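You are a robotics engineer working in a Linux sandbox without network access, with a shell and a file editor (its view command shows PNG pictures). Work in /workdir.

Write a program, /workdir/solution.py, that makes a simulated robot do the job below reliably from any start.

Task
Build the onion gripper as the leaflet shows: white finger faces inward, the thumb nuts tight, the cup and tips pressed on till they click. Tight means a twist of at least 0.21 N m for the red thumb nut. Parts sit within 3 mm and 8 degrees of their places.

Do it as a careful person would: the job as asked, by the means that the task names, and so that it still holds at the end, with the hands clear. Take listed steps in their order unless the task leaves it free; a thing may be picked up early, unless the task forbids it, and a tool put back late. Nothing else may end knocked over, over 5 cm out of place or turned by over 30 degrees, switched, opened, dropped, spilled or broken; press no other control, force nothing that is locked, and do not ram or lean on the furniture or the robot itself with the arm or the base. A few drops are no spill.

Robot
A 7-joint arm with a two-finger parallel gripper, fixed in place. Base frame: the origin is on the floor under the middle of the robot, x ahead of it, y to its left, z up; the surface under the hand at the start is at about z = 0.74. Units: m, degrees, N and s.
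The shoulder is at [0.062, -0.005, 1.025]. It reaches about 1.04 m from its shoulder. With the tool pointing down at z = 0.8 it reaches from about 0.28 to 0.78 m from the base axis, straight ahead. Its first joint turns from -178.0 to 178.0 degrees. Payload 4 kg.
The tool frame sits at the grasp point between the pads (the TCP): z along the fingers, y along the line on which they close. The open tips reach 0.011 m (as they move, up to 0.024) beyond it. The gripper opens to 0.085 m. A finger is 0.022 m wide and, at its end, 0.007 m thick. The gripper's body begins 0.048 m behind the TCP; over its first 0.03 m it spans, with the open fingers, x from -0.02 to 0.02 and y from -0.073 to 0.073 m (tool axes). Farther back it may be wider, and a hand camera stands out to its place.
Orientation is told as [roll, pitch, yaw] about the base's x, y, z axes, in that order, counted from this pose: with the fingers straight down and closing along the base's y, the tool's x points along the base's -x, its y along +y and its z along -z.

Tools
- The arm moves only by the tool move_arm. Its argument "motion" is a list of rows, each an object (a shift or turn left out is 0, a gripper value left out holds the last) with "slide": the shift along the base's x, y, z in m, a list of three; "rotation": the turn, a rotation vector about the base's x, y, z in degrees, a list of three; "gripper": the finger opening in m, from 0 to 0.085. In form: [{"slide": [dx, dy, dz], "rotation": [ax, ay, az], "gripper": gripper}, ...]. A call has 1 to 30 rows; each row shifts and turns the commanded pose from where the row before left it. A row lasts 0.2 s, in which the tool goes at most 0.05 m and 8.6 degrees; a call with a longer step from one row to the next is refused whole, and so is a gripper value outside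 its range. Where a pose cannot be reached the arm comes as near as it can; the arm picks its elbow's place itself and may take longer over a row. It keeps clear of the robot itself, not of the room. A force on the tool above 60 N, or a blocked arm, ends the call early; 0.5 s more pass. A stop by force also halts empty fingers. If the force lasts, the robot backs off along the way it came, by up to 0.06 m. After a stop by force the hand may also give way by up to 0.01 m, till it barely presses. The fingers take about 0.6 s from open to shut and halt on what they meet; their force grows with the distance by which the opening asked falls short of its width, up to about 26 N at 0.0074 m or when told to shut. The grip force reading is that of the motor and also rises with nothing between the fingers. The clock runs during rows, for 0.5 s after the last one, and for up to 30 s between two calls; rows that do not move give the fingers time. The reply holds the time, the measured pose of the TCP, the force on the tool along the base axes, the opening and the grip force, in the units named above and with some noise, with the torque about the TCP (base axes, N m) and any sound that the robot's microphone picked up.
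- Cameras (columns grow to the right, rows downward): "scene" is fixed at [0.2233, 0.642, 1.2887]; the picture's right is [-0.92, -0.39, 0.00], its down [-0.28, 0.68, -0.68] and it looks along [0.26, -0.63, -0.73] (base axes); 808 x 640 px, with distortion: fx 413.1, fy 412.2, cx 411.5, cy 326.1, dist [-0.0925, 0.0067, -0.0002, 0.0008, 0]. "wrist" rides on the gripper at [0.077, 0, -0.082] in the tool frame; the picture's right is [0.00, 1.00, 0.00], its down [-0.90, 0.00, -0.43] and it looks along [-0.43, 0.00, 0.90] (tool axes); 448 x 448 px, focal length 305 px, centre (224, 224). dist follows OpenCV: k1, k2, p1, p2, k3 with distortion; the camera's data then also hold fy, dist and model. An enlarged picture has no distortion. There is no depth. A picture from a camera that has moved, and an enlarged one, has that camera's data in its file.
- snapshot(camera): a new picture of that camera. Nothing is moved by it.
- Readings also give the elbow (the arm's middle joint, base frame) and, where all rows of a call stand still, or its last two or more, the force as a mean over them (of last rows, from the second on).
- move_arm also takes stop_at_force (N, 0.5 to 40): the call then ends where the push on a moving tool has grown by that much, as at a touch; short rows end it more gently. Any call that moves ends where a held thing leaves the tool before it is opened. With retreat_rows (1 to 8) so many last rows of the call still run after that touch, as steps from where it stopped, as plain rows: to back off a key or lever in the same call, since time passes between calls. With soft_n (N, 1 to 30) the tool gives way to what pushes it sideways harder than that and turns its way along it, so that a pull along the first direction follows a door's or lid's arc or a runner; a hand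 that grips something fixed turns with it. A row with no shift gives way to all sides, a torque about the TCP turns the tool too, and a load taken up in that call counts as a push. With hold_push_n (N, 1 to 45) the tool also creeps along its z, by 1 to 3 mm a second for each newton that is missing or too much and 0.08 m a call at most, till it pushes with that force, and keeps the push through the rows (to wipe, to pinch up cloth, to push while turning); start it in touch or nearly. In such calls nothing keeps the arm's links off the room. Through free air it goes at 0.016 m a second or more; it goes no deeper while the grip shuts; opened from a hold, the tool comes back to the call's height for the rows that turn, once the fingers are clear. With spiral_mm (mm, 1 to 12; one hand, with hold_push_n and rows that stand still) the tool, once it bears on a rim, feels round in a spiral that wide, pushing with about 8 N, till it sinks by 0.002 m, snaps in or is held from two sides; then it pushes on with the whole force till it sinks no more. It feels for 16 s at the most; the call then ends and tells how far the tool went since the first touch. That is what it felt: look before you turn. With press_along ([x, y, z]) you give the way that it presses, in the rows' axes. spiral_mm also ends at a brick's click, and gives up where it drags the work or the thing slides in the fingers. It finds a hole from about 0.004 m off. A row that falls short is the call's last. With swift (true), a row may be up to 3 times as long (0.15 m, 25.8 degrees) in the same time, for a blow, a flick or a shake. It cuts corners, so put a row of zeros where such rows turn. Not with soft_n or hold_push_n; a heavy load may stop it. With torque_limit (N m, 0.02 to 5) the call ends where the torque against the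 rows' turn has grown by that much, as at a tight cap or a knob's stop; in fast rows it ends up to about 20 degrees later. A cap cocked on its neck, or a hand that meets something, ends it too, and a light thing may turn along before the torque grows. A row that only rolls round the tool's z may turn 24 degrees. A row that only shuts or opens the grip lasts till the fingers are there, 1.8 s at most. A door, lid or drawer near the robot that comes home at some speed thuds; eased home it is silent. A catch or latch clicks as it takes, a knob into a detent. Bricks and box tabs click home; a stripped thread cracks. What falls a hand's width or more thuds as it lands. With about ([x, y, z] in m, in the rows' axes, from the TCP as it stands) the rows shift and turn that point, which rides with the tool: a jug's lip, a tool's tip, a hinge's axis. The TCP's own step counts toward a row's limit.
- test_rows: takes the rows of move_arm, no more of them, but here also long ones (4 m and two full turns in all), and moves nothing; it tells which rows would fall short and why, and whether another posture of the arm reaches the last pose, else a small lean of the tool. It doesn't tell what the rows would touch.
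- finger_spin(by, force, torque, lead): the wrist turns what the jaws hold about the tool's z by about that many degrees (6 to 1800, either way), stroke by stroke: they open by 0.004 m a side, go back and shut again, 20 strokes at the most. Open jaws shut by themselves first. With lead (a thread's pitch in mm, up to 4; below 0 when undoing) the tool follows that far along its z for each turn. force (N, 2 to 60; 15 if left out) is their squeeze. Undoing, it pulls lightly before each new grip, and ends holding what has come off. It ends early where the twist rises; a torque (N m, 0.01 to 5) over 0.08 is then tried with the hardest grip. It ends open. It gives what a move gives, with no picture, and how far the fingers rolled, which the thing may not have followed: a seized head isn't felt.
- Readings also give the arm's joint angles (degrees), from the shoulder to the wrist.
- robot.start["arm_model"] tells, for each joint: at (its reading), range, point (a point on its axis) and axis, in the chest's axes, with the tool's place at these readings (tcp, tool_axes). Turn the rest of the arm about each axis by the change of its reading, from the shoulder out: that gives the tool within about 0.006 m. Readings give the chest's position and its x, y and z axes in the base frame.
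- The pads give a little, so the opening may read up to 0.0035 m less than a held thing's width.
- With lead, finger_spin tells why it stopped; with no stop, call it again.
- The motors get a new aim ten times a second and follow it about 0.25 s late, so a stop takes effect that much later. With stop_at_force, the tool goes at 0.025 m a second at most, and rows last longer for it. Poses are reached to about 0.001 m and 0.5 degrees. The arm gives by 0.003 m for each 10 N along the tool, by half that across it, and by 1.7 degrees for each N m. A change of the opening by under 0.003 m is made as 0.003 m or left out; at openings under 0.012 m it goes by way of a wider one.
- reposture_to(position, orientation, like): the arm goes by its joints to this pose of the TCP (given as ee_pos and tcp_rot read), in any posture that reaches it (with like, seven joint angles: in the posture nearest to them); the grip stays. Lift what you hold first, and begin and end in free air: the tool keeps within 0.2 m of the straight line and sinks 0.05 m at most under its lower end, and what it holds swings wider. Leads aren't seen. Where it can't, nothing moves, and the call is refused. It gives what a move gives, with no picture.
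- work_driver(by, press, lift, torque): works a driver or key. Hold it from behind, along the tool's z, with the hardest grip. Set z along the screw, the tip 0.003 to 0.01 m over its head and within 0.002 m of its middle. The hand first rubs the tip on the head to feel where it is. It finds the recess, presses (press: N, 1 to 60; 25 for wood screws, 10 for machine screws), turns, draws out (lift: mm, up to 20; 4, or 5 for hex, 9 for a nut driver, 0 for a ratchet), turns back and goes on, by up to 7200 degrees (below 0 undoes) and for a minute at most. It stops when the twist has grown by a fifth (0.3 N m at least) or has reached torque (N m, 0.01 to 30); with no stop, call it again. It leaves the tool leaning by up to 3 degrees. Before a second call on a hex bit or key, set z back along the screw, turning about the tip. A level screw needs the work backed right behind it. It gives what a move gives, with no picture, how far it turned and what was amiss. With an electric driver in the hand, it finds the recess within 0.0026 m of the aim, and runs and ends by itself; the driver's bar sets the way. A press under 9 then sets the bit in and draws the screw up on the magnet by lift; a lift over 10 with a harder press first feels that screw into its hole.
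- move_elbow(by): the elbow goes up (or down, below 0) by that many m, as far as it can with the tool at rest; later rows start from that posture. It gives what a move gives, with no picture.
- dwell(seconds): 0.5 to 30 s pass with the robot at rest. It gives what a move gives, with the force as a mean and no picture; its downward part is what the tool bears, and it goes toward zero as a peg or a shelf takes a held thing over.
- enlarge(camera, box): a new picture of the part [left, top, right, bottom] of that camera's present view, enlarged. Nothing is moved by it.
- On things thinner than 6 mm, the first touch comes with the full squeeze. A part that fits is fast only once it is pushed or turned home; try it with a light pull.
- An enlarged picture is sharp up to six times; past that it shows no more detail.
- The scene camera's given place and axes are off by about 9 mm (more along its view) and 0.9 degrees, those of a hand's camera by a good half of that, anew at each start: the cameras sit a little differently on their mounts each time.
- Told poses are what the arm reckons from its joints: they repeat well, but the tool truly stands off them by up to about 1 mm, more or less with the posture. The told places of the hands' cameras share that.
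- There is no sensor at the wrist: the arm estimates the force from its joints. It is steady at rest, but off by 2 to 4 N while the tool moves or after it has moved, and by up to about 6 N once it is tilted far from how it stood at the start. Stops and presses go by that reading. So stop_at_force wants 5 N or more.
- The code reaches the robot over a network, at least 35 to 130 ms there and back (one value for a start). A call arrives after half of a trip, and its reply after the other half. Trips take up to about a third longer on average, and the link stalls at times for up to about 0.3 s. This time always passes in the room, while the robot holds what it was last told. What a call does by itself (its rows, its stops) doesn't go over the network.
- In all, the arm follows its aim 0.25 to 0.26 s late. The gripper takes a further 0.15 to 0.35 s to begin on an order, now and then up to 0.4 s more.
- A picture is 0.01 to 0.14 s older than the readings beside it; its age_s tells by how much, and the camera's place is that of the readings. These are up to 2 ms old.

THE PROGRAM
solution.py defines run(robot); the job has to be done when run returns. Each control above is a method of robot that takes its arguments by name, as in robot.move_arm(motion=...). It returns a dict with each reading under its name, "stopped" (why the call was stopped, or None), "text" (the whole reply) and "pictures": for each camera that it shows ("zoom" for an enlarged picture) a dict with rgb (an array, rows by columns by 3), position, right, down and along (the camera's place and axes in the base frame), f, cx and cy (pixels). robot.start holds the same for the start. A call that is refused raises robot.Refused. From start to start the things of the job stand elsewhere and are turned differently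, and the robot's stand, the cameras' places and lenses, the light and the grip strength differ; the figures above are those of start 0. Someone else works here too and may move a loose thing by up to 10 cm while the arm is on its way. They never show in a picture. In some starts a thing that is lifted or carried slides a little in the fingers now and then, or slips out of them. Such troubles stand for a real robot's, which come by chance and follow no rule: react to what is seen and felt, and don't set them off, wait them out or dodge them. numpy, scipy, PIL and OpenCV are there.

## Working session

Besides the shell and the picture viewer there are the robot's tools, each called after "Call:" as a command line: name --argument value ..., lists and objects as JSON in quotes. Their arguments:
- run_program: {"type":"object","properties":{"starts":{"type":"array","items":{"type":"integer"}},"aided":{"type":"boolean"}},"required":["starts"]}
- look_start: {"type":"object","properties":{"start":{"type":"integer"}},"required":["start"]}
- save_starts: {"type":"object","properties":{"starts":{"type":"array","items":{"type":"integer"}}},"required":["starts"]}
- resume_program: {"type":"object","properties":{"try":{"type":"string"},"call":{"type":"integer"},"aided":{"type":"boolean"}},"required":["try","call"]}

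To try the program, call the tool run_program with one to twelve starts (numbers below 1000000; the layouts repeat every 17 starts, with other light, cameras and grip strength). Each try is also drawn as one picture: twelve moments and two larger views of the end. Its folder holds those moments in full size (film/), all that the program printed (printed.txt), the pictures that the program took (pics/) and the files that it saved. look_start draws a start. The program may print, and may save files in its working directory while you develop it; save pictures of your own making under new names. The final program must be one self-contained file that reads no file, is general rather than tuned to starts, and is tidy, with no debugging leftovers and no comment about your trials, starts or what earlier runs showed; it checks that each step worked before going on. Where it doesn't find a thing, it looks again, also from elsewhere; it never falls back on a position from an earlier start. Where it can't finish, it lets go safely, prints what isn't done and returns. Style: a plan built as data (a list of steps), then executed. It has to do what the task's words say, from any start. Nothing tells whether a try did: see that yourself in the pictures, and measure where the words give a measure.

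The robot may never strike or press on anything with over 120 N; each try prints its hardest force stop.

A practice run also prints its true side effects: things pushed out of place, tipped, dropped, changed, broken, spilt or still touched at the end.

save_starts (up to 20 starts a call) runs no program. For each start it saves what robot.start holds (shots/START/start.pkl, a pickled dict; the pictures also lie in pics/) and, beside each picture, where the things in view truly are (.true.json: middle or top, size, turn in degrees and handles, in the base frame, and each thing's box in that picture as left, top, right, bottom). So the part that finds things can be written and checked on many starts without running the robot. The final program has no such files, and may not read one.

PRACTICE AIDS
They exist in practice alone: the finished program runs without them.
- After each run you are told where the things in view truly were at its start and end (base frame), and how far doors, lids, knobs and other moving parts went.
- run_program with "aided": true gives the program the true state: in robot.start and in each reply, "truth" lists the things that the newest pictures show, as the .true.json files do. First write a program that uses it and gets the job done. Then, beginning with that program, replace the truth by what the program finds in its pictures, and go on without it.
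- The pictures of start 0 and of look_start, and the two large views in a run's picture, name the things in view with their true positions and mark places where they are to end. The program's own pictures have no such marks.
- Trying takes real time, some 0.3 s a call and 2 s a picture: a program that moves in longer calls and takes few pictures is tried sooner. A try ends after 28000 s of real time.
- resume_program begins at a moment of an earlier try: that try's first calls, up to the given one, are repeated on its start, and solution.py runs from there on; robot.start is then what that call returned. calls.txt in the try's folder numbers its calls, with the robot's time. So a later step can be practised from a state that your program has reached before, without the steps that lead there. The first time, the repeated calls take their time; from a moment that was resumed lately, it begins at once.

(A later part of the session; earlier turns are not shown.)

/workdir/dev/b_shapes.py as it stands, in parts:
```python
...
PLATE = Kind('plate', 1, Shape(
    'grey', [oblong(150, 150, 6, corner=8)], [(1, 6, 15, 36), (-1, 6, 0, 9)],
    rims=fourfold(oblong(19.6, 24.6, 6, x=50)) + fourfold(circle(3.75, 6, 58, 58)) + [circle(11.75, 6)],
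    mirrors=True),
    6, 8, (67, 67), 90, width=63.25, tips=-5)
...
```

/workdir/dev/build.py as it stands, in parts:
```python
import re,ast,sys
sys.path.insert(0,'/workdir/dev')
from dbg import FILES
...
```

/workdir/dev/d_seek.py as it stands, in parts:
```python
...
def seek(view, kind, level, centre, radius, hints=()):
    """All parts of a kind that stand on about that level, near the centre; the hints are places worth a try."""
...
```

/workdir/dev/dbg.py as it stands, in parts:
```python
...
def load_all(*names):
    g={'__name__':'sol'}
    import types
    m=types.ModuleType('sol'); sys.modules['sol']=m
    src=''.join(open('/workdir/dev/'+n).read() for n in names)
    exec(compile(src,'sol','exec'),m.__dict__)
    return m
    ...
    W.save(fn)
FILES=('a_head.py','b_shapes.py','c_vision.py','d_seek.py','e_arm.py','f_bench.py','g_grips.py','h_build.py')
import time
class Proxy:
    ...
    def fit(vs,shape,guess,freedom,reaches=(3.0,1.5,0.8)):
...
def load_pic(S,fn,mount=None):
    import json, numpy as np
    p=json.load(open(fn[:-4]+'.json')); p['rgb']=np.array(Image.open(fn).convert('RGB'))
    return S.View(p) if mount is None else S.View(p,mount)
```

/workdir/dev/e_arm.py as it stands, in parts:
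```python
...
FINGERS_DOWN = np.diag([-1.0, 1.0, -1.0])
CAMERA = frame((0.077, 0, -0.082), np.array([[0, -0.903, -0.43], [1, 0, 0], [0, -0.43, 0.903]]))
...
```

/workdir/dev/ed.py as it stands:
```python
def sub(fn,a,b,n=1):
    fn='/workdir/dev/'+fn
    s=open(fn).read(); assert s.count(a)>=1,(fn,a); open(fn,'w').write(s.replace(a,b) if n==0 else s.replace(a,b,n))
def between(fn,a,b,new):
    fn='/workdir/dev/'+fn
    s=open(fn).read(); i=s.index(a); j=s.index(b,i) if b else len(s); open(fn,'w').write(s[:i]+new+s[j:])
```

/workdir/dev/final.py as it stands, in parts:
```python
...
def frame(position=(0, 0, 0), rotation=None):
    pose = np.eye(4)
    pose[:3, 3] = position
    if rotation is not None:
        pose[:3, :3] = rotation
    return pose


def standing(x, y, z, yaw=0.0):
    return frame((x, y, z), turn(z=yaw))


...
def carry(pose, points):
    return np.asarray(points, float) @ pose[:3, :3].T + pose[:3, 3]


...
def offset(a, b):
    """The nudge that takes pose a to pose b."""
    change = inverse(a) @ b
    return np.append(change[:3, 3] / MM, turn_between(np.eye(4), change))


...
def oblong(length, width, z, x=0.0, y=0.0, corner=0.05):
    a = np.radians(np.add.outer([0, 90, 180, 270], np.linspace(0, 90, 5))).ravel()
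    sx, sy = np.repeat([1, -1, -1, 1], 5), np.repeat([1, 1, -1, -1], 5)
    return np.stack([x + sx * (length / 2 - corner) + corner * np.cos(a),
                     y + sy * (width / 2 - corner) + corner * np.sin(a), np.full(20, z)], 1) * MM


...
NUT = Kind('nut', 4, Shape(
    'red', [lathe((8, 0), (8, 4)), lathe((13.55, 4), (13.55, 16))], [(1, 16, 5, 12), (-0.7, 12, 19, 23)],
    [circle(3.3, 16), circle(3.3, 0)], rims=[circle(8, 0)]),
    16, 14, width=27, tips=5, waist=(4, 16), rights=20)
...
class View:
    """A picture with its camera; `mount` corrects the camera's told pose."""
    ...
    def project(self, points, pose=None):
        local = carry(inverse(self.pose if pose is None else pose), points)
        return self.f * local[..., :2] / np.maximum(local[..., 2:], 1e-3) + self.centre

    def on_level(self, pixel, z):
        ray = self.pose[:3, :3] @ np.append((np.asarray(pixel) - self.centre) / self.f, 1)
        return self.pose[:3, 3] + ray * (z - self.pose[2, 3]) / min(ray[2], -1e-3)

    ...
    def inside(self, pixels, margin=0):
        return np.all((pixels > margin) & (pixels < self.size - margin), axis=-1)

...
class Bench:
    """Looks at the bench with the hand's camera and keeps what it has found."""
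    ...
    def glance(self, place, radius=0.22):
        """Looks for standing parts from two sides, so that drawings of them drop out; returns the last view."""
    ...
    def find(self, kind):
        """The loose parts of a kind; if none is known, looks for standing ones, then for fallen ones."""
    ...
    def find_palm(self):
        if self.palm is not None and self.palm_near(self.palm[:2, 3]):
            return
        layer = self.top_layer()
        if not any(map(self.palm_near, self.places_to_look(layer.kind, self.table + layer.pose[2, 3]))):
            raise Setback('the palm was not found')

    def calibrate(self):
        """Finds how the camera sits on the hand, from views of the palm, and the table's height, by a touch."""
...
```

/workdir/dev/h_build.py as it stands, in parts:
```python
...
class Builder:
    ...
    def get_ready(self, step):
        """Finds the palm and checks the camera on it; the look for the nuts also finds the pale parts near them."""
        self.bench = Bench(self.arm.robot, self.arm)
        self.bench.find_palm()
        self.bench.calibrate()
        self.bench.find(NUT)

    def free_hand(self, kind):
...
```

Call:
run_program --starts '[124,125,126,127,128,129,130,131,132,133,136,138]'

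```text
start 124: the program ran to its end; ended at 1343 s after 975 calls; force stops 0; side effects: none; picture: runs/050_start124/film.png
truly, at the start (base frame, m): gripper palm middle [0.596, 0.298, 0.774], turned -40.0 degrees; bellows finger middle [0.327, 0.565, 0.791], turned -30.0 degrees; bellows finger middle [0.416, 0.567, 0.791], turned -39.0 degrees; bellows finger middle [0.465, 0.528, 0.791], turned -39.0 degrees; bellows finger middle [0.513, 0.49, 0.791], turned -39.0 degrees; spacer sleeve middle [0.658, 0.146, 0.751], turned -45.0 degrees; spacer sleeve middle [0.701, 0.102, 0.751], turned -45.0 degrees; spacer sleeve middle [0.745, 0.058, 0.751], turned -45.0 degrees; spacer sleeve middle [0.789, 0.014, 0.751], turned -45.0 degrees; suction stem middle [0.386, 0.531, 0.775], turned -19.0 degrees; clamp plate middle [0.811, 0.168, 0.761], turned -45.0 degrees; red thumb nut middle [0.617, 0.105, 0.752], turned -45.0 degrees; finger tip middle [0.379, 0.47, 0.756], turned 77.0 degrees; red thumb nut middle [0.66, 0.061, 0.752], turned -45.0 degrees; finger tip middle [0.316, 0.497, 0.756], turned 20.0 degrees; red thumb nut middle [0.704, 0.017, 0.752], turned -45.0 degrees
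truly, at the end (base frame, m): gripper palm middle [0.595, 0.298, 0.774], turned -40.0 degrees; bellows finger middle [0.628, 0.336, 0.811], turned -40.0 degrees; bellows finger middle [0.564, 0.26, 0.811], turned 140.0 degrees; bellows finger middle [0.634, 0.266, 0.811], turned -130.0 degrees; bellows finger middle [0.557, 0.331, 0.811], turned 50.0 degrees; suction stem middle [0.595, 0.298, 0.795], turned -13.0 degrees; clamp plate middle [0.596, 0.298, 0.793], turned 50.0 degrees; red thumb nut middle [0.589, 0.38, 0.804], turned -8.0 degrees; finger tip middle [0.557, 0.331, 0.862], turned 69.0 degrees; red thumb nut middle [0.602, 0.216, 0.804], turned 15.0 degrees; finger tip middle [0.628, 0.336, 0.862], turned -81.0 degrees; red thumb nut middle [0.677, 0.305, 0.804], turned -73.0 degrees; finger tip middle [0.564, 0.26, 0.862], turned -140.0 degrees; red thumb nut middle [0.514, 0.291, 0.804], turned -72.0 degrees; finger tip middle [0.634, 0.266, 0.862], turned -33.0 degrees; suction cup middle [0.595, 0.298, 0.833], turned -79.0 degrees
nut 4 on: the nut does not stand as it seemed to
real 1327 cpu 86

start 125: the program ran to its end; ended at 1335 s after 1028 calls; force stops 0; side effects: none; picture: runs/050_start125/film.png
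truly, at the start (base frame, m): gripper palm middle [0.458, 0.213, 0.774], turned -56.0 degrees; bellows finger middle [0.369, 0.513, 0.791], turned 115.0 degrees; bellows finger middle [0.292, 0.534, 0.791], turned -98.0 degrees; bellows finger middle [0.413, 0.471, 0.791], turned -47.0 degrees; bellows finger middle [0.455, 0.425, 0.791], turned -47.0 degrees; spacer sleeve middle [0.623, 0.108, 0.751], turned -43.0 degrees; spacer sleeve middle [0.669, 0.065, 0.751], turned -43.0 degrees; spacer sleeve middle [0.701, 0.053, 0.751], turned 23.0 degrees; spacer sleeve middle [0.759, -0.019, 0.751], turned -43.0 degrees; suction stem middle [0.305, 0.481, 0.775], turned -47.0 degrees; clamp plate middle [0.776, 0.135, 0.761], turned -43.0 degrees; red thumb nut middle [0.584, 0.066, 0.752], turned -43.0 degrees; finger tip middle [0.253, 0.5, 0.756], turned 165.0 degrees; red thumb nut middle [0.629, 0.023, 0.752], turned -43.0 degrees; finger tip middle [0.317, 0.433, 0.756], turned 56.0 degrees; red thumb nut middle [0.674, -0.019, 0.752], turned -43.0 degrees
truly, at the end (base frame, m): gripper palm middle [0.457, 0.213, 0.774], turned -57.0 degrees; bellows finger middle [0.43, 0.256, 0.811], turned 33.0 degrees; bellows finger middle [0.416, 0.186, 0.811], turned 124.0 degrees; bellows finger middle [0.485, 0.172, 0.811], turned -147.0 degrees; bellows finger middle [0.499, 0.241, 0.811], turned -56.0 degrees; suction stem middle [0.457, 0.214, 0.795], turned -89.0 degrees; clamp plate middle [0.457, 0.214, 0.793], turned 34.0 degrees; red thumb nut middle [0.538, 0.197, 0.804], turned -88.0 degrees; finger tip middle [0.485, 0.172, 0.862], turned 124.0 degrees; red thumb nut middle [0.441, 0.133, 0.804], turned -5.0 degrees; finger tip middle [0.499, 0.241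, 0.862], turned -61.0 degrees; red thumb nut middle [0.474, 0.294, 0.804], turned -4.0 degrees; finger tip middle [0.416, 0.186, 0.862], turned -152.0 degrees; red thumb nut middle [0.377, 0.23, 0.804], turned -98.0 degrees; finger tip middle [0.43, 0.256, 0.862], turned -59.0 degrees; suction cup middle [0.457, 0.214, 0.833], turned -104.0 degrees
tip 3 on: the tip does not stand as it seemed to
real 1316 cpu 91

start 126: the program ran to its end; ended at 1222 s after 922 calls; force stops 0; side effects: none; picture: runs/050_start126/film.png
truly, at the start (base frame, m): gripper palm middle [0.515, 0.166, 0.774], turned 78.0 degrees; bellows finger middle [0.366, 0.493, 0.791], turned -144.0 degrees; bellows finger middle [0.3, 0.446, 0.791], turned -59.0 degrees; bellows finger middle [0.455, 0.43, 0.791], turned -45.0 degrees; bellows finger middle [0.499, 0.386, 0.791], turned -45.0 degrees; spacer sleeve middle [0.658, 0.075, 0.751], turned -45.0 degrees; spacer sleeve middle [0.701, 0.031, 0.751], turned -45.0 degrees; spacer sleeve middle [0.745, -0.012, 0.751], turned -45.0 degrees; spacer sleeve middle [0.816, -0.066, 0.751], turned -55.0 degrees; suction stem middle [0.347, 0.406, 0.775], turned 152.0 degrees; clamp plate middle [0.811, 0.097, 0.761], turned -45.0 degrees; red thumb nut middle [0.617, 0.034, 0.752], turned -45.0 degrees; finger tip middle [0.268, 0.418, 0.756], turned -45.0 degrees; red thumb nut middle [0.66, -0.01, 0.752], turned -45.0 degrees; finger tip middle [0.296, 0.386, 0.756], turned -150.0 degrees; red thumb nut middle [0.704, -0.053, 0.752], turned -45.0 degrees
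truly, at the end (base frame, m): gripper palm middle [0.515, 0.166, 0.774], turned 78.0 degrees; bellows finger middle [0.467, 0.177, 0.811], turned 78.0 degrees; bellows finger middle [0.505, 0.118, 0.811], turned 168.0 degrees; bellows finger middle [0.526, 0.215, 0.811], turned -12.0 degrees; bellows finger middle [0.564, 0.156, 0.811], turned -102.0 degrees; suction stem middle [0.515, 0.166, 0.795], turned 80.0 degrees; clamp plate middle [0.516, 0.167, 0.793], turned -12.0 degrees; red thumb nut middle [0.447, 0.121, 0.804], turned -53.0 degrees; finger tip middle [0.467, 0.177, 0.862], turned -73.0 degrees; red thumb nut middle [0.584, 0.211, 0.804], turned -57.0 degrees; finger tip middle [0.505, 0.118, 0.862], turned 138.0 degrees; red thumb nut middle [0.471, 0.235, 0.804], turned -140.0 degrees; finger tip middle [0.564, 0.156, 0.862], turned -12.0 degrees; red thumb nut middle [0.56, 0.098, 0.804], turned -115.0 degrees; finger tip middle [0.526, 0.215, 0.862], turned -87.0 degrees; suction cup middle [0.515, 0.166, 0.833], turned -57.0 degrees
real 1170 cpu 77

start 127: the program ran to its end; ended at 1319 s after 1011 calls; force stops 0; side effects: none; picture: runs/050_start127/film.png
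truly, at the start (base frame, m): gripper palm middle [0.403, 0.216, 0.774], turned 128.0 degrees; bellows finger middle [0.188, 0.513, 0.791], turned -4.0 degrees; bellows finger middle [0.256, 0.477, 0.791], turned 58.0 degrees; bellows finger middle [0.351, 0.47, 0.791], turned -45.0 degrees; bellows finger middle [0.394, 0.426, 0.791], turned -45.0 degrees; spacer sleeve middle [0.551, 0.111, 0.751], turned -45.0 degrees; spacer sleeve middle [0.595, 0.067, 0.751], turned -45.0 degrees; spacer sleeve middle [0.625, 0.023, 0.751], turned -178.0 degrees; spacer sleeve middle [0.666, -0.025, 0.751], turned 124.0 degrees; suction stem middle [0.319, 0.591, 0.771], turned -54.0 degrees; clamp plate middle [0.705, 0.133, 0.761], turned -45.0 degrees; red thumb nut middle [0.511, 0.069, 0.752], turned -45.0 degrees; finger tip middle [0.286, 0.551, 0.756], turned -174.0 degrees; red thumb nut middle [0.554, 0.026, 0.752], turned -45.0 degrees; finger tip middle [0.298, 0.456, 0.756], turned -176.0 degrees; red thumb nut middle [0.598, -0.018, 0.752], turned -45.0 degrees
truly, at the end (base frame, m): gripper palm middle [0.403, 0.216, 0.774], turned 128.0 degrees; bellows finger middle [0.434, 0.178, 0.811], turned -143.0 degrees; bellows finger middle [0.373, 0.256, 0.811], turned 38.0 degrees; bellows finger middle [0.443, 0.247, 0.811], turned -52.0 degrees; bellows finger middle [0.364, 0.186, 0.811], turned 128.0 degrees; suction stem middle [0.403, 0.216, 0.795], turned -76.0 degrees; clamp plate middle [0.403, 0.217, 0.793], turned -52.0 degrees; red thumb nut middle [0.485, 0.207, 0.804], turned -109.0 degrees; finger tip middle [0.434, 0.178, 0.862], turned 149.0 degrees; red thumb nut middle [0.394, 0.135, 0.804], turned 6.0 degrees; finger tip middle [0.443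, 0.247, 0.863], turned 62.0 degrees; red thumb nut middle [0.413, 0.298, 0.804], turned 6.0 degrees; finger tip middle [0.373, 0.256, 0.862], turned -68.0 degrees; red thumb nut middle [0.322, 0.226, 0.804], turned -84.0 degrees; finger tip middle [0.364, 0.186, 0.862], turned -72.0 degrees; suction cup middle [0.403, 0.216, 0.833], turned -112.0 degrees
real 1315 cpu 79

start 128: the program ran to its end; ended at 1254 s after 912 calls; force stops 0; side effects: none; picture: runs/050_start128/film.png
truly, at the start (base frame, m): gripper palm middle [0.537, 0.247, 0.774], turned -27.0 degrees; bellows finger middle [0.283, 0.491, 0.791], turned 100.0 degrees; bellows finger middle [0.383, 0.522, 0.791], turned -46.0 degrees; bellows finger middle [0.426, 0.477, 0.791], turned -46.0 degrees; bellows finger middle [0.469, 0.432, 0.791], turned -46.0 degrees; spacer sleeve middle [0.622, 0.11, 0.751], turned -45.0 degrees; spacer sleeve middle [0.666, 0.066, 0.751], turned -45.0 degrees; spacer sleeve middle [0.71, 0.007, 0.751], turned -134.0 degrees; spacer sleeve middle [0.752, -0.007, 0.751], turned -166.0 degrees; suction stem middle [0.339, 0.462, 0.775], turned 65.0 degrees; clamp plate middle [0.776, 0.132, 0.761], turned -45.0 degrees; red thumb nut middle [0.581, 0.069, 0.752], turned -45.0 degrees; finger tip middle [0.239, 0.471, 0.756], turned -46.0 degrees; red thumb nut middle [0.625, 0.025, 0.752], turned -45.0 degrees; finger tip middle [0.319, 0.548, 0.756], turned 10.0 degrees; red thumb nut middle [0.669, -0.018, 0.752], turned -45.0 degrees
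truly, at the end (base frame, m): gripper palm middle [0.537, 0.247, 0.774], turned -28.0 degrees; bellows finger middle [0.493, 0.27, 0.811], turned 62.0 degrees; bellows finger middle [0.514, 0.204, 0.811], turned 153.0 degrees; bellows finger middle [0.582, 0.225, 0.811], turned -117.0 degrees; bellows finger middle [0.56, 0.292, 0.811], turned -27.0 degrees; suction stem middle [0.536, 0.247, 0.795], turned 68.0 degrees; clamp plate middle [0.536, 0.247, 0.793], turned 62.0 degrees; red thumb nut middle [0.562, 0.169, 0.804], turned 3.0 degrees; finger tip middle [0.514, 0.204, 0.862], turned -149.0 degrees; red thumb nut middle [0.459, 0.223, 0.804], turned -62.0 degrees; finger tip middle [0.493, 0.27, 0.862], turned 12.0 degrees; red thumb nut middle [0.615, 0.272, 0.804], turned -60.0 degrees; finger tip middle [0.56, 0.292, 0.862], turned -134.0 degrees; red thumb nut middle [0.513, 0.326, 0.804], turned 30.0 degrees; finger tip middle [0.582, 0.225, 0.862], turned -29.0 degrees; suction cup middle [0.536, 0.247, 0.833], turned -74.0 degrees
real 1223 cpu 80

start 129: the program ran to its end; ended at 1246 s after 958 calls; force stops 0; side effects: none; picture: runs/050_start129/film.png
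truly, at the start (base frame, m): gripper palm middle [0.548, 0.135, 0.774], turned 37.0 degrees; bellows finger middle [0.446, 0.473, 0.787], turned -28.0 degrees; bellows finger middle [0.392, 0.398, 0.791], turned -164.0 degrees; bellows finger middle [0.457, 0.363, 0.791], turned -45.0 degrees; bellows finger middle [0.501, 0.32, 0.791], turned -45.0 degrees; spacer sleeve middle [0.658, 0.004, 0.751], turned -45.0 degrees; spacer sleeve middle [0.701, -0.04, 0.751], turned -45.0 degrees; spacer sleeve middle [0.804, -0.153, 0.751], turned 88.0 degrees; spacer sleeve middle [0.711, -0.075, 0.751], turned -150.0 degrees; suction stem middle [0.315, 0.373, 0.775], turned -4.0 degrees; clamp plate middle [0.811, 0.026, 0.761], turned -45.0 degrees; red thumb nut middle [0.617, -0.037, 0.752], turned -45.0 degrees; finger tip middle [0.27, 0.352, 0.756], turned -45.0 degrees; red thumb nut middle [0.66, -0.081, 0.752], turned -45.0 degrees; finger tip middle [0.366, 0.332, 0.756], turned 95.0 degrees; red thumb nut middle [0.704, -0.124, 0.752], turned -45.0 degrees
truly, at the end (base frame, m): gripper palm middle [0.547, 0.135, 0.774], turned 36.0 degrees; bellows finger middle [0.587, 0.164, 0.811], turned -54.0 degrees; bellows finger middle [0.517, 0.175, 0.811], turned 36.0 degrees; bellows finger middle [0.507, 0.105, 0.811], turned 126.0 degrees; bellows finger middle [0.576, 0.095, 0.811], turned -144.0 degrees; suction stem middle [0.546, 0.135, 0.795], turned -43.0 degrees; clamp plate middle [0.546, 0.135, 0.793], turned 36.0 degrees; red thumb nut middle [0.559, 0.216, 0.804], turned 5.0 degrees; finger tip middle [0.587, 0.164, 0.862], turned -160.0 degrees; red thumb nut middle [0.466, 0.148, 0.804], turned -62.0 degrees; finger tip middle [0.517,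 0.175, 0.862], turned 87.0 degrees; red thumb nut middle [0.534, 0.054, 0.804], turned 28.0 degrees; finger tip middle [0.576, 0.095, 0.862], turned -55.0 degrees; red thumb nut middle [0.628, 0.122, 0.804], turned -71.0 degrees; finger tip middle [0.507, 0.105, 0.862], turned -129.0 degrees; suction cup middle [0.546, 0.135, 0.833], turned -99.0 degrees
sleeve 1 on: the sleeve does not stand as it seemed to
real 1252 cpu 87

start 130: the program ran to its end; ended at 1344 s after 977 calls; force stops 0; side effects: none; picture: runs/050_start130/film.png
truly, at the start (base frame, m): gripper palm middle [0.59, 0.249, 0.774], turned -21.0 degrees; bellows finger middle [0.39, 0.55, 0.791], turned 0.0 degrees; bellows finger middle [0.433, 0.526, 0.791], turned -45.0 degrees; bellows finger middle [0.492, 0.47, 0.791], turned -45.0 degrees; bellows finger middle [0.536, 0.426, 0.791], turned -45.0 degrees; spacer sleeve middle [0.693, 0.111, 0.751], turned -45.0 degrees; spacer sleeve middle [0.737, 0.067, 0.751], turned -45.0 degrees; spacer sleeve middle [0.781, 0.023, 0.751], turned -45.0 degrees; spacer sleeve middle [0.856, -0.032, 0.751], turned 94.0 degrees; suction stem middle [0.384, 0.476, 0.775], turned -45.0 degrees; clamp plate middle [0.846, 0.133, 0.761], turned -45.0 degrees; red thumb nut middle [0.652, 0.07, 0.752], turned -45.0 degrees; finger tip middle [0.336, 0.498, 0.756], turned 24.0 degrees; red thumb nut middle [0.696, 0.026, 0.752], turned -45.0 degrees; finger tip middle [0.379, 0.417, 0.756], turned -153.0 degrees; red thumb nut middle [0.74, -0.018, 0.752], turned -45.0 degrees
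truly, at the end (base frame, m): gripper palm middle [0.589, 0.25, 0.774], turned -22.0 degrees; bellows finger middle [0.543, 0.269, 0.811], turned 68.0 degrees; bellows finger middle [0.571, 0.204, 0.811], turned 158.0 degrees; bellows finger middle [0.608, 0.296, 0.811], turned -22.0 degrees; bellows finger middle [0.635, 0.231, 0.811], turned -112.0 degrees; spacer sleeve middle [0.514, 0.218, 0.783], turned 11.0 degrees; suction stem middle [0.589, 0.25, 0.795], turned -82.0 degrees; clamp plate middle [0.589, 0.249, 0.793], turned -23.0 degrees; red thumb nut middle [0.557, 0.325, 0.804], turned 34.0 degrees; finger tip middle [0.635, 0.231, 0.862], turned 34.0 degrees; red thumb nut middle [0.514, 0.218, 0.804], turned -54.0 degrees; finger tip middle [0.543, 0.269, 0.862], turned -144.0 degrees; red thumb nut middle [0.665, 0.282, 0.804], turned -55.0 degrees; finger tip middle [0.571, 0.204, 0.862], turned -112.0 degrees; red thumb nut middle [0.621, 0.174, 0.804], turned 56.0 degrees; finger tip middle [0.608, 0.296, 0.862], turned -113.0 degrees
sleeve 1 on: the sleeve does not stand as it seemed to
real 1360 cpu 85

start 131: the program ran to its end; ended at 1250 s after 922 calls; force stops 0; side effects: none; picture: runs/050_start131/film.png
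truly, at the start (base frame, m): gripper palm middle [0.461, 0.28, 0.774], turned 146.0 degrees; bellows finger middle [0.292, 0.586, 0.791], turned 1.0 degrees; bellows finger middle [0.406, 0.605, 0.791], turned -57.0 degrees; bellows finger middle [0.421, 0.54, 0.791], turned -45.0 degrees; bellows finger middle [0.465, 0.497, 0.791], turned -45.0 degrees; spacer sleeve middle [0.611, 0.168, 0.751], turned -44.0 degrees; spacer sleeve middle [0.656, 0.125, 0.751], turned -44.0 degrees; spacer sleeve middle [0.678, 0.08, 0.751], turned 132.0 degrees; spacer sleeve middle [0.746, 0.04, 0.751], turned -44.0 degrees; suction stem middle [0.31, 0.52, 0.775], turned 170.0 degrees; clamp plate middle [0.764, 0.194, 0.761], turned -44.0 degrees; red thumb nut middle [0.571, 0.126, 0.752], turned -44.0 degrees; finger tip middle [0.361, 0.696, 0.752], turned -86.0 degrees; red thumb nut middle [0.616, 0.083, 0.752], turned -44.0 degrees; finger tip middle [0.314, 0.641, 0.756], turned -13.0 degrees; red thumb nut middle [0.661, 0.04, 0.752], turned -44.0 degrees
truly, at the end (base frame, m): gripper palm middle [0.46, 0.28, 0.774], turned 145.0 degrees; bellows finger middle [0.419, 0.308, 0.811], turned 55.0 degrees; bellows finger middle [0.431, 0.239, 0.811], turned 145.0 degrees; bellows finger middle [0.5, 0.251, 0.811], turned -125.0 degrees; bellows finger middle [0.488, 0.321, 0.811], turned -35.0 degrees; suction stem middle [0.459, 0.28, 0.795], turned 149.0 degrees; clamp plate middle [0.46, 0.279, 0.793], turned 55.0 degrees; red thumb nut middle [0.379, 0.265, 0.804], turned -95.0 degrees; finger tip middle [0.431, 0.239, 0.862], turned -175.0 degrees; red thumb nut middle [0.474, 0.199, 0.804], turned -9.0 degrees; finger tip middle [0.419, 0.308, 0.862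], turned -32.0 degrees; red thumb nut middle [0.445, 0.361, 0.804], turned 14.0 degrees; finger tip middle [0.5, 0.251, 0.862], turned -50.0 degrees; red thumb nut middle [0.541, 0.294, 0.804], turned -73.0 degrees; finger tip middle [0.488, 0.321, 0.862], turned -125.0 degrees; suction cup middle [0.459, 0.28, 0.833], turned -94.0 degrees
real 1225 cpu 75

start 132: the program ran to its end; ended at 1261 s after 908 calls; force stops 0; side effects: none; picture: runs/050_start132/film.png
truly, at the start (base frame, m): gripper palm middle [0.473, 0.261, 0.774], turned -165.0 degrees; bellows finger middle [0.302, 0.524, 0.791], turned 126.0 degrees; bellows finger middle [0.215, 0.545, 0.791], turned 45.0 degrees; bellows finger middle [0.346, 0.486, 0.791], turned -47.0 degrees; bellows finger middle [0.389, 0.441, 0.791], turned -47.0 degrees; spacer sleeve middle [0.551, 0.111, 0.751], turned -45.0 degrees; spacer sleeve middle [0.595, 0.067, 0.751], turned -45.0 degrees; spacer sleeve middle [0.639, 0.023, 0.751], turned -45.0 degrees; spacer sleeve middle [0.681, -0.046, 0.751], turned -133.0 degrees; suction stem middle [0.239, 0.496, 0.775], turned -47.0 degrees; clamp plate middle [0.705, 0.133, 0.761], turned -45.0 degrees; red thumb nut middle [0.511, 0.069, 0.752], turned -45.0 degrees; finger tip middle [0.266, 0.457, 0.756], turned 67.0 degrees; red thumb nut middle [0.554, 0.026, 0.752], turned -45.0 degrees; finger tip middle [0.19, 0.483, 0.756], turned -37.0 degrees; red thumb nut middle [0.598, -0.018, 0.752], turned -45.0 degrees
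truly, at the end (base frame, m): gripper palm middle [0.472, 0.26, 0.774], turned -166.0 degrees; bellows finger middle [0.424, 0.248, 0.811], turned 105.0 degrees; bellows finger middle [0.461, 0.309, 0.811], turned 14.0 degrees; bellows finger middle [0.484, 0.212, 0.811], turned -166.0 degrees; bellows finger middle [0.521, 0.273, 0.811], turned -76.0 degrees; suction stem middle [0.472, 0.26, 0.795], turned -108.0 degrees; clamp plate middle [0.472, 0.26, 0.793], turned -76.0 degrees; red thumb nut middle [0.543, 0.218, 0.804], turned -146.0 degrees; finger tip middle [0.484, 0.212, 0.862], turned 20.0 degrees; red thumb nut middle [0.43, 0.19, 0.804], turned -19.0 degrees; finger tip middle [0.521, 0.273, 0.862], turned -8.0 degrees; red thumb nut middle [0.515, 0.331, 0.804], turned -24.0 degrees; finger tip middle [0.424, 0.248, 0.862], turned -3.0 degrees; red thumb nut middle [0.402, 0.302, 0.804], turned -118.0 degrees; finger tip middle [0.461, 0.309, 0.862], turned -93.0 degrees; suction cup middle [0.472, 0.26, 0.833], turned -78.0 degrees
real 1237 cpu 74

start 133: the program ran to its end; ended at 1371 s after 1060 calls; force stops 0; side effects: none; picture: runs/050_start133/film.png
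truly, at the start (base frame, m): gripper palm middle [0.458, -0.229, 0.774], turned -98.0 degrees; bellows finger middle [0.572, 0.104, 0.791], turned -80.0 degrees; bellows finger middle [0.545, 0.052, 0.791], turned -90.0 degrees; bellows finger middle [0.545, -0.01, 0.791], turned -90.0 degrees; bellows finger middle [0.544, -0.072, 0.791], turned -90.0 degrees; spacer sleeve middle [0.418, -0.412, 0.751], turned -90.0 degrees; spacer sleeve middle [0.418, -0.474, 0.751], turned -90.0 degrees; suction stem middle [0.47, 0.127, 0.775], turned -143.0 degrees; clamp plate middle [0.542, -0.505, 0.761], turned -90.0 degrees; red thumb nut middle [0.36, -0.412, 0.752], turned -90.0 degrees; finger tip middle [0.396, 0.055, 0.756], turned 177.0 degrees; red thumb nut middle [0.36, -0.474, 0.752], turned -90.0 degrees; finger tip middle [0.463, 0.067, 0.756], turned 111.0 degrees; red thumb nut middle [0.36, -0.536, 0.752], turned -90.0 degrees; finger tip middle [0.405, -0.009, 0.756], turned -90.0 degrees; red thumb nut middle [0.36, -0.598, 0.752], turned -90.0 degrees
truly, at the end (base frame, m): gripper palm middle [0.458, -0.228, 0.774], turned -98.0 degrees; bellows finger middle [0.451, -0.278, 0.811], turned 171.0 degrees; bellows finger middle [0.408, -0.221, 0.811], turned 82.0 degrees; bellows finger middle [0.507, -0.236, 0.811], turned -99.0 degrees; bellows finger middle [0.465, -0.179, 0.811], turned -8.0 degrees; suction stem middle [0.457, -0.228, 0.795], turned 178.0 degrees; clamp plate middle [0.457, -0.229, 0.793], turned -9.0 degrees; red thumb nut middle [0.506, -0.294, 0.804], turned -111.0 degrees; finger tip middle [0.451, -0.278, 0.862], turned 152.0 degrees; red thumb nut middle [0.392, -0.277, 0.804], turned -21.0 degrees; finger tip middle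 [0.408, -0.221, 0.862], turned -2.0 degrees; red thumb nut middle [0.523, -0.18, 0.804], turned -21.0 degrees; finger tip middle [0.507, -0.236, 0.862], turned 172.0 degrees; red thumb nut middle [0.409, -0.163, 0.804], turned -111.0 degrees; finger tip middle [0.465, -0.179, 0.862], turned -84.0 degrees; suction cup middle [0.457, -0.228, 0.833], turned -144.0 degrees
real 1351 cpu 82

start 136: the program ran to its end; ended at 1320 s after 947 calls; force stops 0; side effects: none; picture: runs/050_start136/film.png
truly, at the start (base frame, m): gripper palm middle [0.466, 0.235, 0.774], turned -60.0 degrees; bellows finger middle [0.314, 0.528, 0.791], turned 67.0 degrees; bellows finger middle [0.218, 0.472, 0.791], turned -65.0 degrees; bellows finger middle [0.34, 0.473, 0.791], turned -40.0 degrees; bellows finger middle [0.387, 0.433, 0.791], turned -40.0 degrees; spacer sleeve middle [0.551, 0.111, 0.751], turned -45.0 degrees; spacer sleeve middle [0.595, 0.067, 0.751], turned -45.0 degrees; spacer sleeve middle [0.622, 0.039, 0.751], turned -150.0 degrees; spacer sleeve middle [0.683, -0.021, 0.751], turned -45.0 degrees; suction stem middle [0.301, 0.589, 0.771], turned -46.0 degrees; clamp plate middle [0.705, 0.133, 0.761], turned -45.0 degrees; red thumb nut middle [0.511, 0.069, 0.752], turned -45.0 degrees; finger tip middle [0.276, 0.455, 0.756], turned 131.0 degrees; red thumb nut middle [0.554, 0.026, 0.752], turned -45.0 degrees; finger tip middle [0.194, 0.52, 0.756], turned -85.0 degrees; red thumb nut middle [0.598, -0.018, 0.752], turned -45.0 degrees
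truly, at the end (base frame, m): gripper palm middle [0.465, 0.236, 0.774], turned -60.0 degrees; bellows finger middle [0.44, 0.28, 0.811], turned 30.0 degrees; bellows finger middle [0.422, 0.211, 0.811], turned 120.0 degrees; bellows finger middle [0.49, 0.193, 0.811], turned -150.0 degrees; bellows finger middle [0.508, 0.261, 0.811], turned -60.0 degrees; suction stem middle [0.464, 0.236, 0.795], turned -91.0 degrees; clamp plate middle [0.464, 0.236, 0.793], turned -60.0 degrees; red thumb nut middle [0.544, 0.214, 0.804], turned -111.0 degrees; finger tip middle [0.422, 0.211, 0.862], turned -170.0 degrees; red thumb nut middle [0.443, 0.157, 0.804], turned -7.0 degrees; finger tip middle [0.508, 0.261, 0.862], turned -130.0 degrees; red thumb nut middle [0.486, 0.315, 0.804], turned 1.0 degrees; finger tip middle [0.44, 0.28, 0.862], turned -71.0 degrees; red thumb nut middle [0.386, 0.257, 0.804], turned -92.0 degrees; finger tip middle [0.49, 0.193, 0.862], turned -71.0 degrees; suction cup middle [0.464, 0.236, 0.833], turned -41.0 degrees
finger 3 in: the finger is not gripped squarely
real 1230 cpu 106

start 138: the program ran to its end; ended at 1426 s after 1006 calls; force stops 0; side effects: none; picture: runs/050_start138/film.png
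truly, at the start (base frame, m): gripper palm middle [0.571, 0.299, 0.774], turned 29.0 degrees; bellows finger middle [0.256, 0.5, 0.791], turned -88.0 degrees; bellows finger middle [0.435, 0.586, 0.791], turned -71.0 degrees; bellows finger middle [0.449, 0.523, 0.791], turned -43.0 degrees; bellows finger middle [0.494, 0.48, 0.791], turned -43.0 degrees; spacer sleeve middle [0.658, 0.146, 0.751], turned -45.0 degrees; spacer sleeve middle [0.701, 0.102, 0.751], turned -45.0 degrees; spacer sleeve middle [0.732, 0.042, 0.751], turned -68.0 degrees; spacer sleeve middle [0.809, -0.008, 0.751], turned 71.0 degrees; suction stem middle [0.292, 0.537, 0.775], turned 142.0 degrees; clamp plate middle [0.811, 0.168, 0.761], turned -45.0 degrees; red thumb nut middle [0.617, 0.105, 0.752], turned -45.0 degrees; finger tip middle [0.37, 0.488, 0.756], turned 48.0 degrees; red thumb nut middle [0.66, 0.061, 0.752], turned -45.0 degrees; finger tip middle [0.355, 0.583, 0.756], turned 0.0 degrees; red thumb nut middle [0.704, 0.017, 0.752], turned -45.0 degrees
truly, at the end (base frame, m): gripper palm middle [0.571, 0.299, 0.774], turned 28.0 degrees; bellows finger middle [0.528, 0.276, 0.811], turned 118.0 degrees; bellows finger middle [0.595, 0.255, 0.811], turned -152.0 degrees; bellows finger middle [0.616, 0.323, 0.811], turned -62.0 degrees; bellows finger middle [0.548, 0.343, 0.811], turned 28.0 degrees; suction stem middle [0.571, 0.299, 0.795], turned 110.0 degrees; clamp plate middle [0.57, 0.299, 0.793], turned 28.0 degrees; red thumb nut middle [0.493, 0.323, 0.804], turned -117.0 degrees; finger tip middle [0.616, 0.323, 0.862], turned -74.0 degrees; red thumb nut middle [0.65, 0.276, 0.804], turned -109.0 degrees; finger tip middle [0.528, 0.276, 0.862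], turned 58.0 degrees; red thumb nut middle [0.595, 0.378, 0.804], turned -13.0 degrees; finger tip middle [0.595, 0.255, 0.862], turned -75.0 degrees; red thumb nut middle [0.548, 0.22, 0.804], turned 5.0 degrees; finger tip middle [0.548, 0.343, 0.862], turned -60.0 degrees; suction cup middle [0.571, 0.299, 0.833], turned 15.0 degrees
sleeve 4 on: the sleeve is not gripped squarely
real 1382 cpu 88
```

View /workdir/runs/050_start130/film.png

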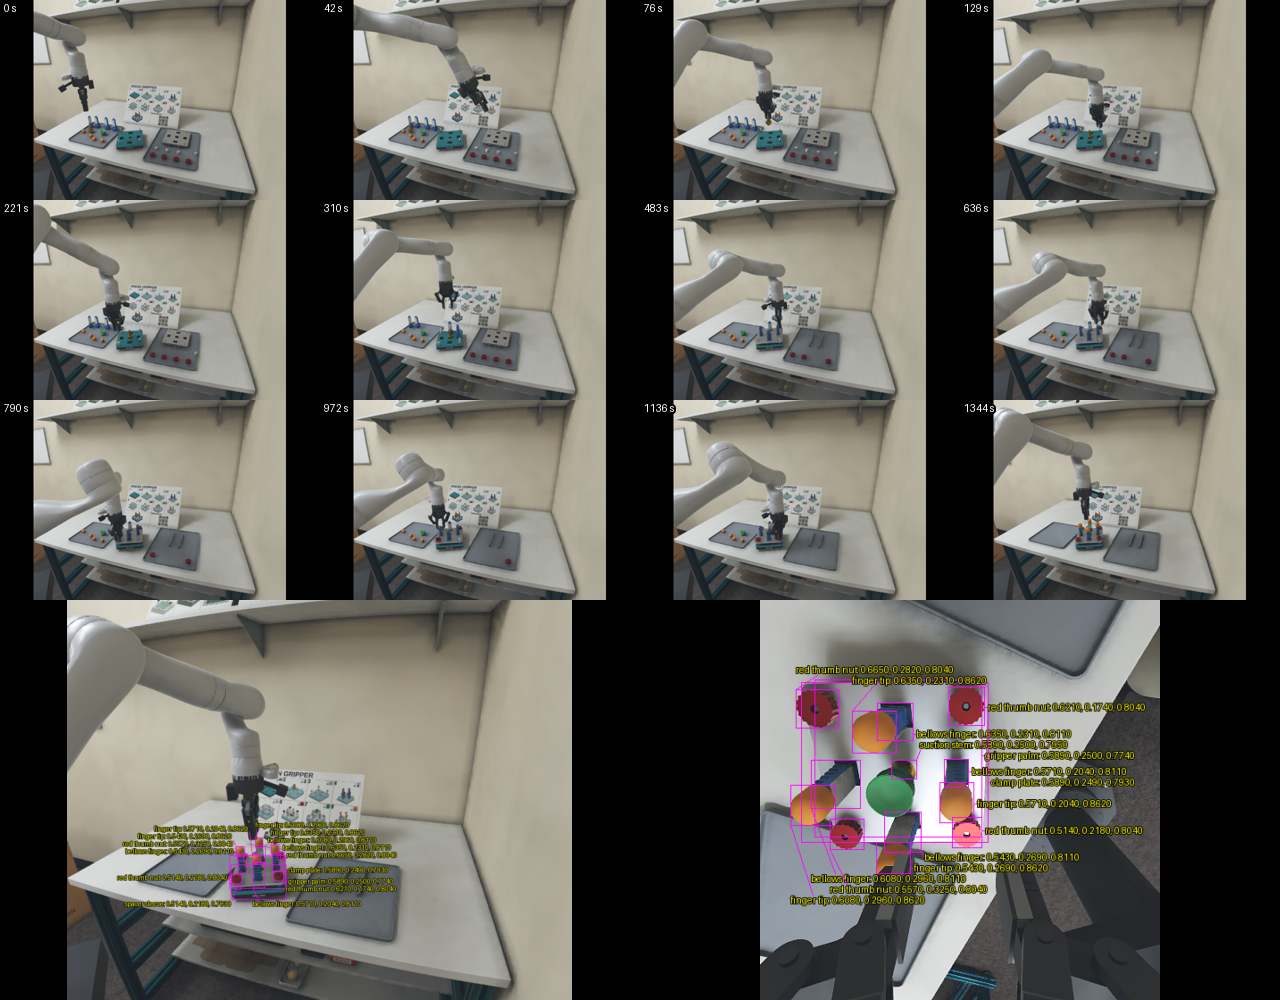

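```bash
cd /workdir; for a in "138 sleeve.4 finger.1" "136 finger.3 finger.4"; do set -- $a; echo "--- $1"; awk "/===== $2/{p=1} /===== $3/{p=0} p" runs/050_start$1/notes.txt | grep -v "STATE\|guess\|palm" | cut -c1-130 | head -14; done; grep -h "looked for" runs/050_*/notes.txt | awk '{print $5}' | sort | uniq -c
```

```text
--- 138
[139 181s] ===== sleeve 4 on
[143 186s] watch A sleeve [808.8  -8.2 743.6] 0.0 single [ 0.4 -0.   1.8] 0.92
[146 191s] watch B sleeve [809.   -8.5 744.7] 0.0 single [ 0.2 -0.1  0.3] 0.97
[148 193s] watch C sleeve [808.7  -8.6 743.4] 0.0 single [ 0.6 -0.1  0.9] 0.91
[154 198s] gripped sleeve 0.0147 31.6 lean 12.4
[155 198s] held sleeve [-1.1   0.04 -0.   -0.   -0.   -0.  ] 0.45 0.0147
[155 198s] SETBACK sleeve 4 on the sleeve is not gripped squarely [ 0.806 -0.013  0.776]
[165 217s] watch A sleeve [804.8 -12.3 743.6] 0.0 single [ 0.3 -0.3  1.9] 0.89
[168 221s] watch B sleeve [804.9 -12.6 744.4] 0.0 single [ 0.5 -0.7  2. ] 0.86
[170 222s] watch C sleeve [805.  -12.5 744.5] 0.0 single [ 0.2 -0.1  0.3] 0.87
[172 224s] gripped sleeve 0.0147 32.2 lean 11.9
[173 224s] held sleeve [-0.27  0.32  0.    0.   -0.   -0.  ] 0.85 0.0147
[179 231s] held sleeve [-0.11  0.06  0.4  -0.   -0.21  0.  ] 0.8 0.0147
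[182 233s] settled [ 0.22 -0.17 35.06] [-0.24  0.22 -0.11]
--- 136
[223 274s] ===== finger 3 in
[230 286s] watch A finger [217.6 472.3 744.2] -65.3 single [ 0.  -0.  -0.2] 0.99
[231 286s] face 0 0.01
[233 288s] face 0.07 0.3
[236 291s] watch B finger [217.6 472.6 744.6] -65.5 single [-0.1  0.4  0.5] 0.99
[238 294s] watch C finger [217.6 472.8 745. ] -65.7 single [0.2 0.1 0.2] 0.97
[240 296s] gripped finger 0.016 33.7 lean 0.1
[241 296s] held finger [ 1.23  0.23  0.    0.   -0.   -1.32] 0.5 0.016
[241 296s] SETBACK finger 3 in the finger is not gripped squarely [0.218 0.473 0.831]
[256 319s] studied finger [218.1 472.2 790.9] lean 0 0 0.82
[264 337s] studied tip [296.  327.1 756.5] lean 0 0 0.98
[267 345s] watch A finger [218.6 472.3 743.9] -65.5 single [ 0.1  0.  -0.4] 1.0
[268 345s] face 0 0.29
[271 349s] watch B finger [218.6 472.4 744. ] -65.6 single [0.  0.1 0. ] 1.0
     14 nut
      9 plate
     10 stem
```

```bash
cd /workdir; python3 - <<'E'
import glob,json,pickle,numpy as np,sys
sys.path.insert(0,'dev')
from dbg import *
S=load_all(*FILES)
from sol import *
rows=[]
for fn in glob.glob('shots/*/start.pkl'):
    d=pickle.load(open(fn,'rb')); p=d['pictures']['wrist']
    tool=frame(d['ee_pos'],Rotation.from_euler('xyz',d['tcp_rot'],degrees=True).as_matrix()@FINGERS_DOWN)
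    rows.append([*offset(tool@CAMERA,View(p).told),p['f'],p['cx'],p['rgb'].shape[0],*d['chest position']])
a=np.array(rows); np.set_printoptions(suppress=True,precision=3,linewidth=150); print(a.min(0)); print(a.max(0))
fs={}
for fn in glob.glob('runs/0[45]*/pics/0[0-3]?_wrist.json'):
    d=json.load(open(fn)); k=(round(d['f'],1),d['cx'],str(d.get('dist'))); fs[k]=fs.get(k,0)+1
print(fs)
E
grep -h "looked for plate" runs/050_*/notes.txt | cut -c1-60; grep -c "looked for plate" runs/050_*/notes.txt | tr '\n' ' '
```

```text
[ -0.466  -0.347  -0.353  -0.195  -0.106  -0.106 304.8   224.    448.     -0.     -0.      1.025]
[  0.4     0.655   0.309   0.105   0.152   0.098 304.8   224.    448.      0.      0.      1.025]
{(304.8, 224.0, 'None'): 688}
[289 364s] looked for plate [0.642 0.37 ] ['tip', 'cup', 'ti
[295 372s] looked for plate [0.411 0.52 ] ['tip', 'tip', 'ti
[301 377s] looked for plate [0.54  0.424] ['tip', 'tip', 'cu
[305 383s] looked for plate [ 0.662 -0.025] ['nut', 'nut', '
[288 342s] looked for plate [ 0.938 -0.379] ['tip', 'cup', '
[292 348s] looked for plate [ 0.641 -0.034] ['tip', 'cup', '
[299 356s] looked for plate [ 0.324 -0.497] ['nut', 'nut', '
[333 422s] looked for plate [0.772 0.571] ['tip', 'cup', 'ti
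[338 429s] looked for plate [0.685 0.151] ['nut', 'nut', 'nu
runs/050_start124/notes.txt:0 runs/050_start125/notes.txt:0 runs/050_start126/notes.txt:0 runs/050_start127/notes.txt:0 runs/050_start128/notes.txt:4 runs/050_start129/notes.txt:0 runs/050_start130/notes.txt:0 runs/050_start131/notes.txt:0 runs/050_start132/notes.txt:0 runs/050_start133/notes.txt:3 runs/050_start136/notes.txt:2 runs/050_start138/notes.txt:0 
```

```bash
cd /workdir; python3 - <<'E'
import glob,json,pickle,numpy as np,sys,os
sys.path.insert(0,'dev')
from dbg import *
S=load_all(*FILES)
from sol import *
for s,pl in ((128,(0.776,0.132)),(133,(0.542,-0.505)),(136,(0.705,0.133))):
    run='runs/050_start%d'%s
    print(s,[int(any(t[0]=='plate' for t in pickle.load(open(run+'/state%02d.pkl'%k,'rb'))['loose'])) for k in range(1,11)], [l[:52] for l in open(run+'/notes.txt') if 'looked for nut' in l])
    be=pickle.load(open(run+'/state01.pkl','rb'))['bench']
    for fn in sorted(glob.glob(run+'/pics/*_zoom.json'),key=lambda f:int(os.path.basename(f).split('_')[0])):
        d=json.load(open(fn))
        if d['position'][2]<1.08 or d['f']>500: continue
        v=load_pic(S,fn[:-5]+'.png',be['mount']); v.rgb=v.rgb*np.float32(be['balance'])
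        p=standing(*pl,be['table']+0.018); vis=v.inside(v.project(carry(p,oblong(150,150,6)))).mean()
        if vis<0.3: continue
        c=v.on_level(v.size/2,be['table'])[:2]
        f=seek(v,PLATE,p[2,3],c,0.22)
        print('  ',os.path.basename(fn),'in view',vis,'dist',round(np.linalg.norm(c-pl),2),[(np.round(t.pose[:2,3],3),round(fit([v],PLATE.shape,t.pose,[8,8,1,0,0,15],(2,1.5))[1],2)) for t in f])
E
```

```text
128 [0, 0, 0, 0, 0, 0, 0, 0, 0, 0] ["[27 60s] looked for nut [ 0.701 -0.077] ['nut', 'nut"]
   006_zoom.json in view 0.5 dist 0.26 []
   032_zoom.json in view 0.5 dist 0.22 [(array([0.776, 0.133]), np.float64(1.0))]
   034_zoom.json in view 0.5 dist 0.22 []
   335_zoom.json in view 1.0 dist 0.19 [(array([0.776, 0.133]), np.float64(1.0))]
   337_zoom.json in view 0.5 dist 0.19 [(array([0.776, 0.133]), np.float64(1.0))]
133 [0, 0, 0, 0, 0, 0, 0, 0, 0, 0] ["[28 46s] looked for nut [ 0.338 -0.411] ['nut', 'nut"]
   031_zoom.json in view 0.75 dist 0.22 [(array([ 0.542, -0.505]), np.float64(1.0))]
   034_zoom.json in view 0.5 dist 0.22 [(array([ 0.542, -0.505]), np.float64(1.0))]
   331_zoom.json in view 0.75 dist 0.22 [(array([ 0.542, -0.505]), np.float64(1.0))]
   334_zoom.json in view 0.75 dist 0.22 []
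136 [0, 0, 0, 0, 0, 0, 0, 0, 0, 0] ["[27 45s] looked for nut [0.498 0.085] ['nut', 'nut',"]
   029_zoom.json in view 0.5 dist 0.22 []
   033_zoom.json in view 0.5 dist 0.22 []
   374_zoom.json in view 1.0 dist 0.04 [(array([0.705, 0.133]), np.float64(1.0))]
   377_zoom.json in view 1.0 dist 0.02 [(array([0.704, 0.132]), np.float64(1.0))]
```

```bash
cd /workdir; cat > /tmp/e5.py <<'E'
import sys; sys.path.insert(0,'/workdir/dev')
from ed import *
import os; os.chdir('/workdir/dev')
sub('h_build.py','''        """Finds the palm and checks the camera on it; the look for the nuts also finds the pale parts near them."""
        self.bench = Bench(self.arm.robot, self.arm)
        self.bench.find_palm()
        self.bench.calibrate()
        self.bench.find(NUT)
''','''        """Finds the palm, checks the camera on it, and looks round the nuts for the parts too pale to see from afar."""
        bench = self.bench = Bench(self.arm.robot, self.arm)
        bench.find_palm()
        bench.calibrate()
        bench.glance(np.mean([nut.pose[:2, 3] for nut in bench.find(NUT)], 0))
''')
E
python3 /tmp/e5.py; python3 dev/build.py; cp dev/final.py solution.py; python3 -c "import solution; print(len(solution.PLAN))"; grep -n "open(\|import \|note(\|print(" solution.py; rm -rf __pycache__; md5sum solution.py
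```

```text
never read: ['__init__', '_']
unused in bed_down {'step'}
unused in get_ready {'step'}
1998 lines; long: []
30
2:from contextlib import suppress
3:from copy import copy
4:from dataclasses import dataclass, field, replace
5:from itertools import permutations, product
7:import cv2
8:import numpy as np
9:from scipy.ndimage import gaussian_filter1d
10:from scipy.optimize import least_squares
11:from scipy.spatial.transform import Rotation
1946:                print('%s: %s' % (step.name, setback))
1959:                print('letting go: %s' % setback)
1998:    print('Not done: ' + ', '.join(step.name for step in left) if left else 'The onion gripper is built.')
60a1c407a3237fc464ce0af8d2f86cfa  solution.py
```

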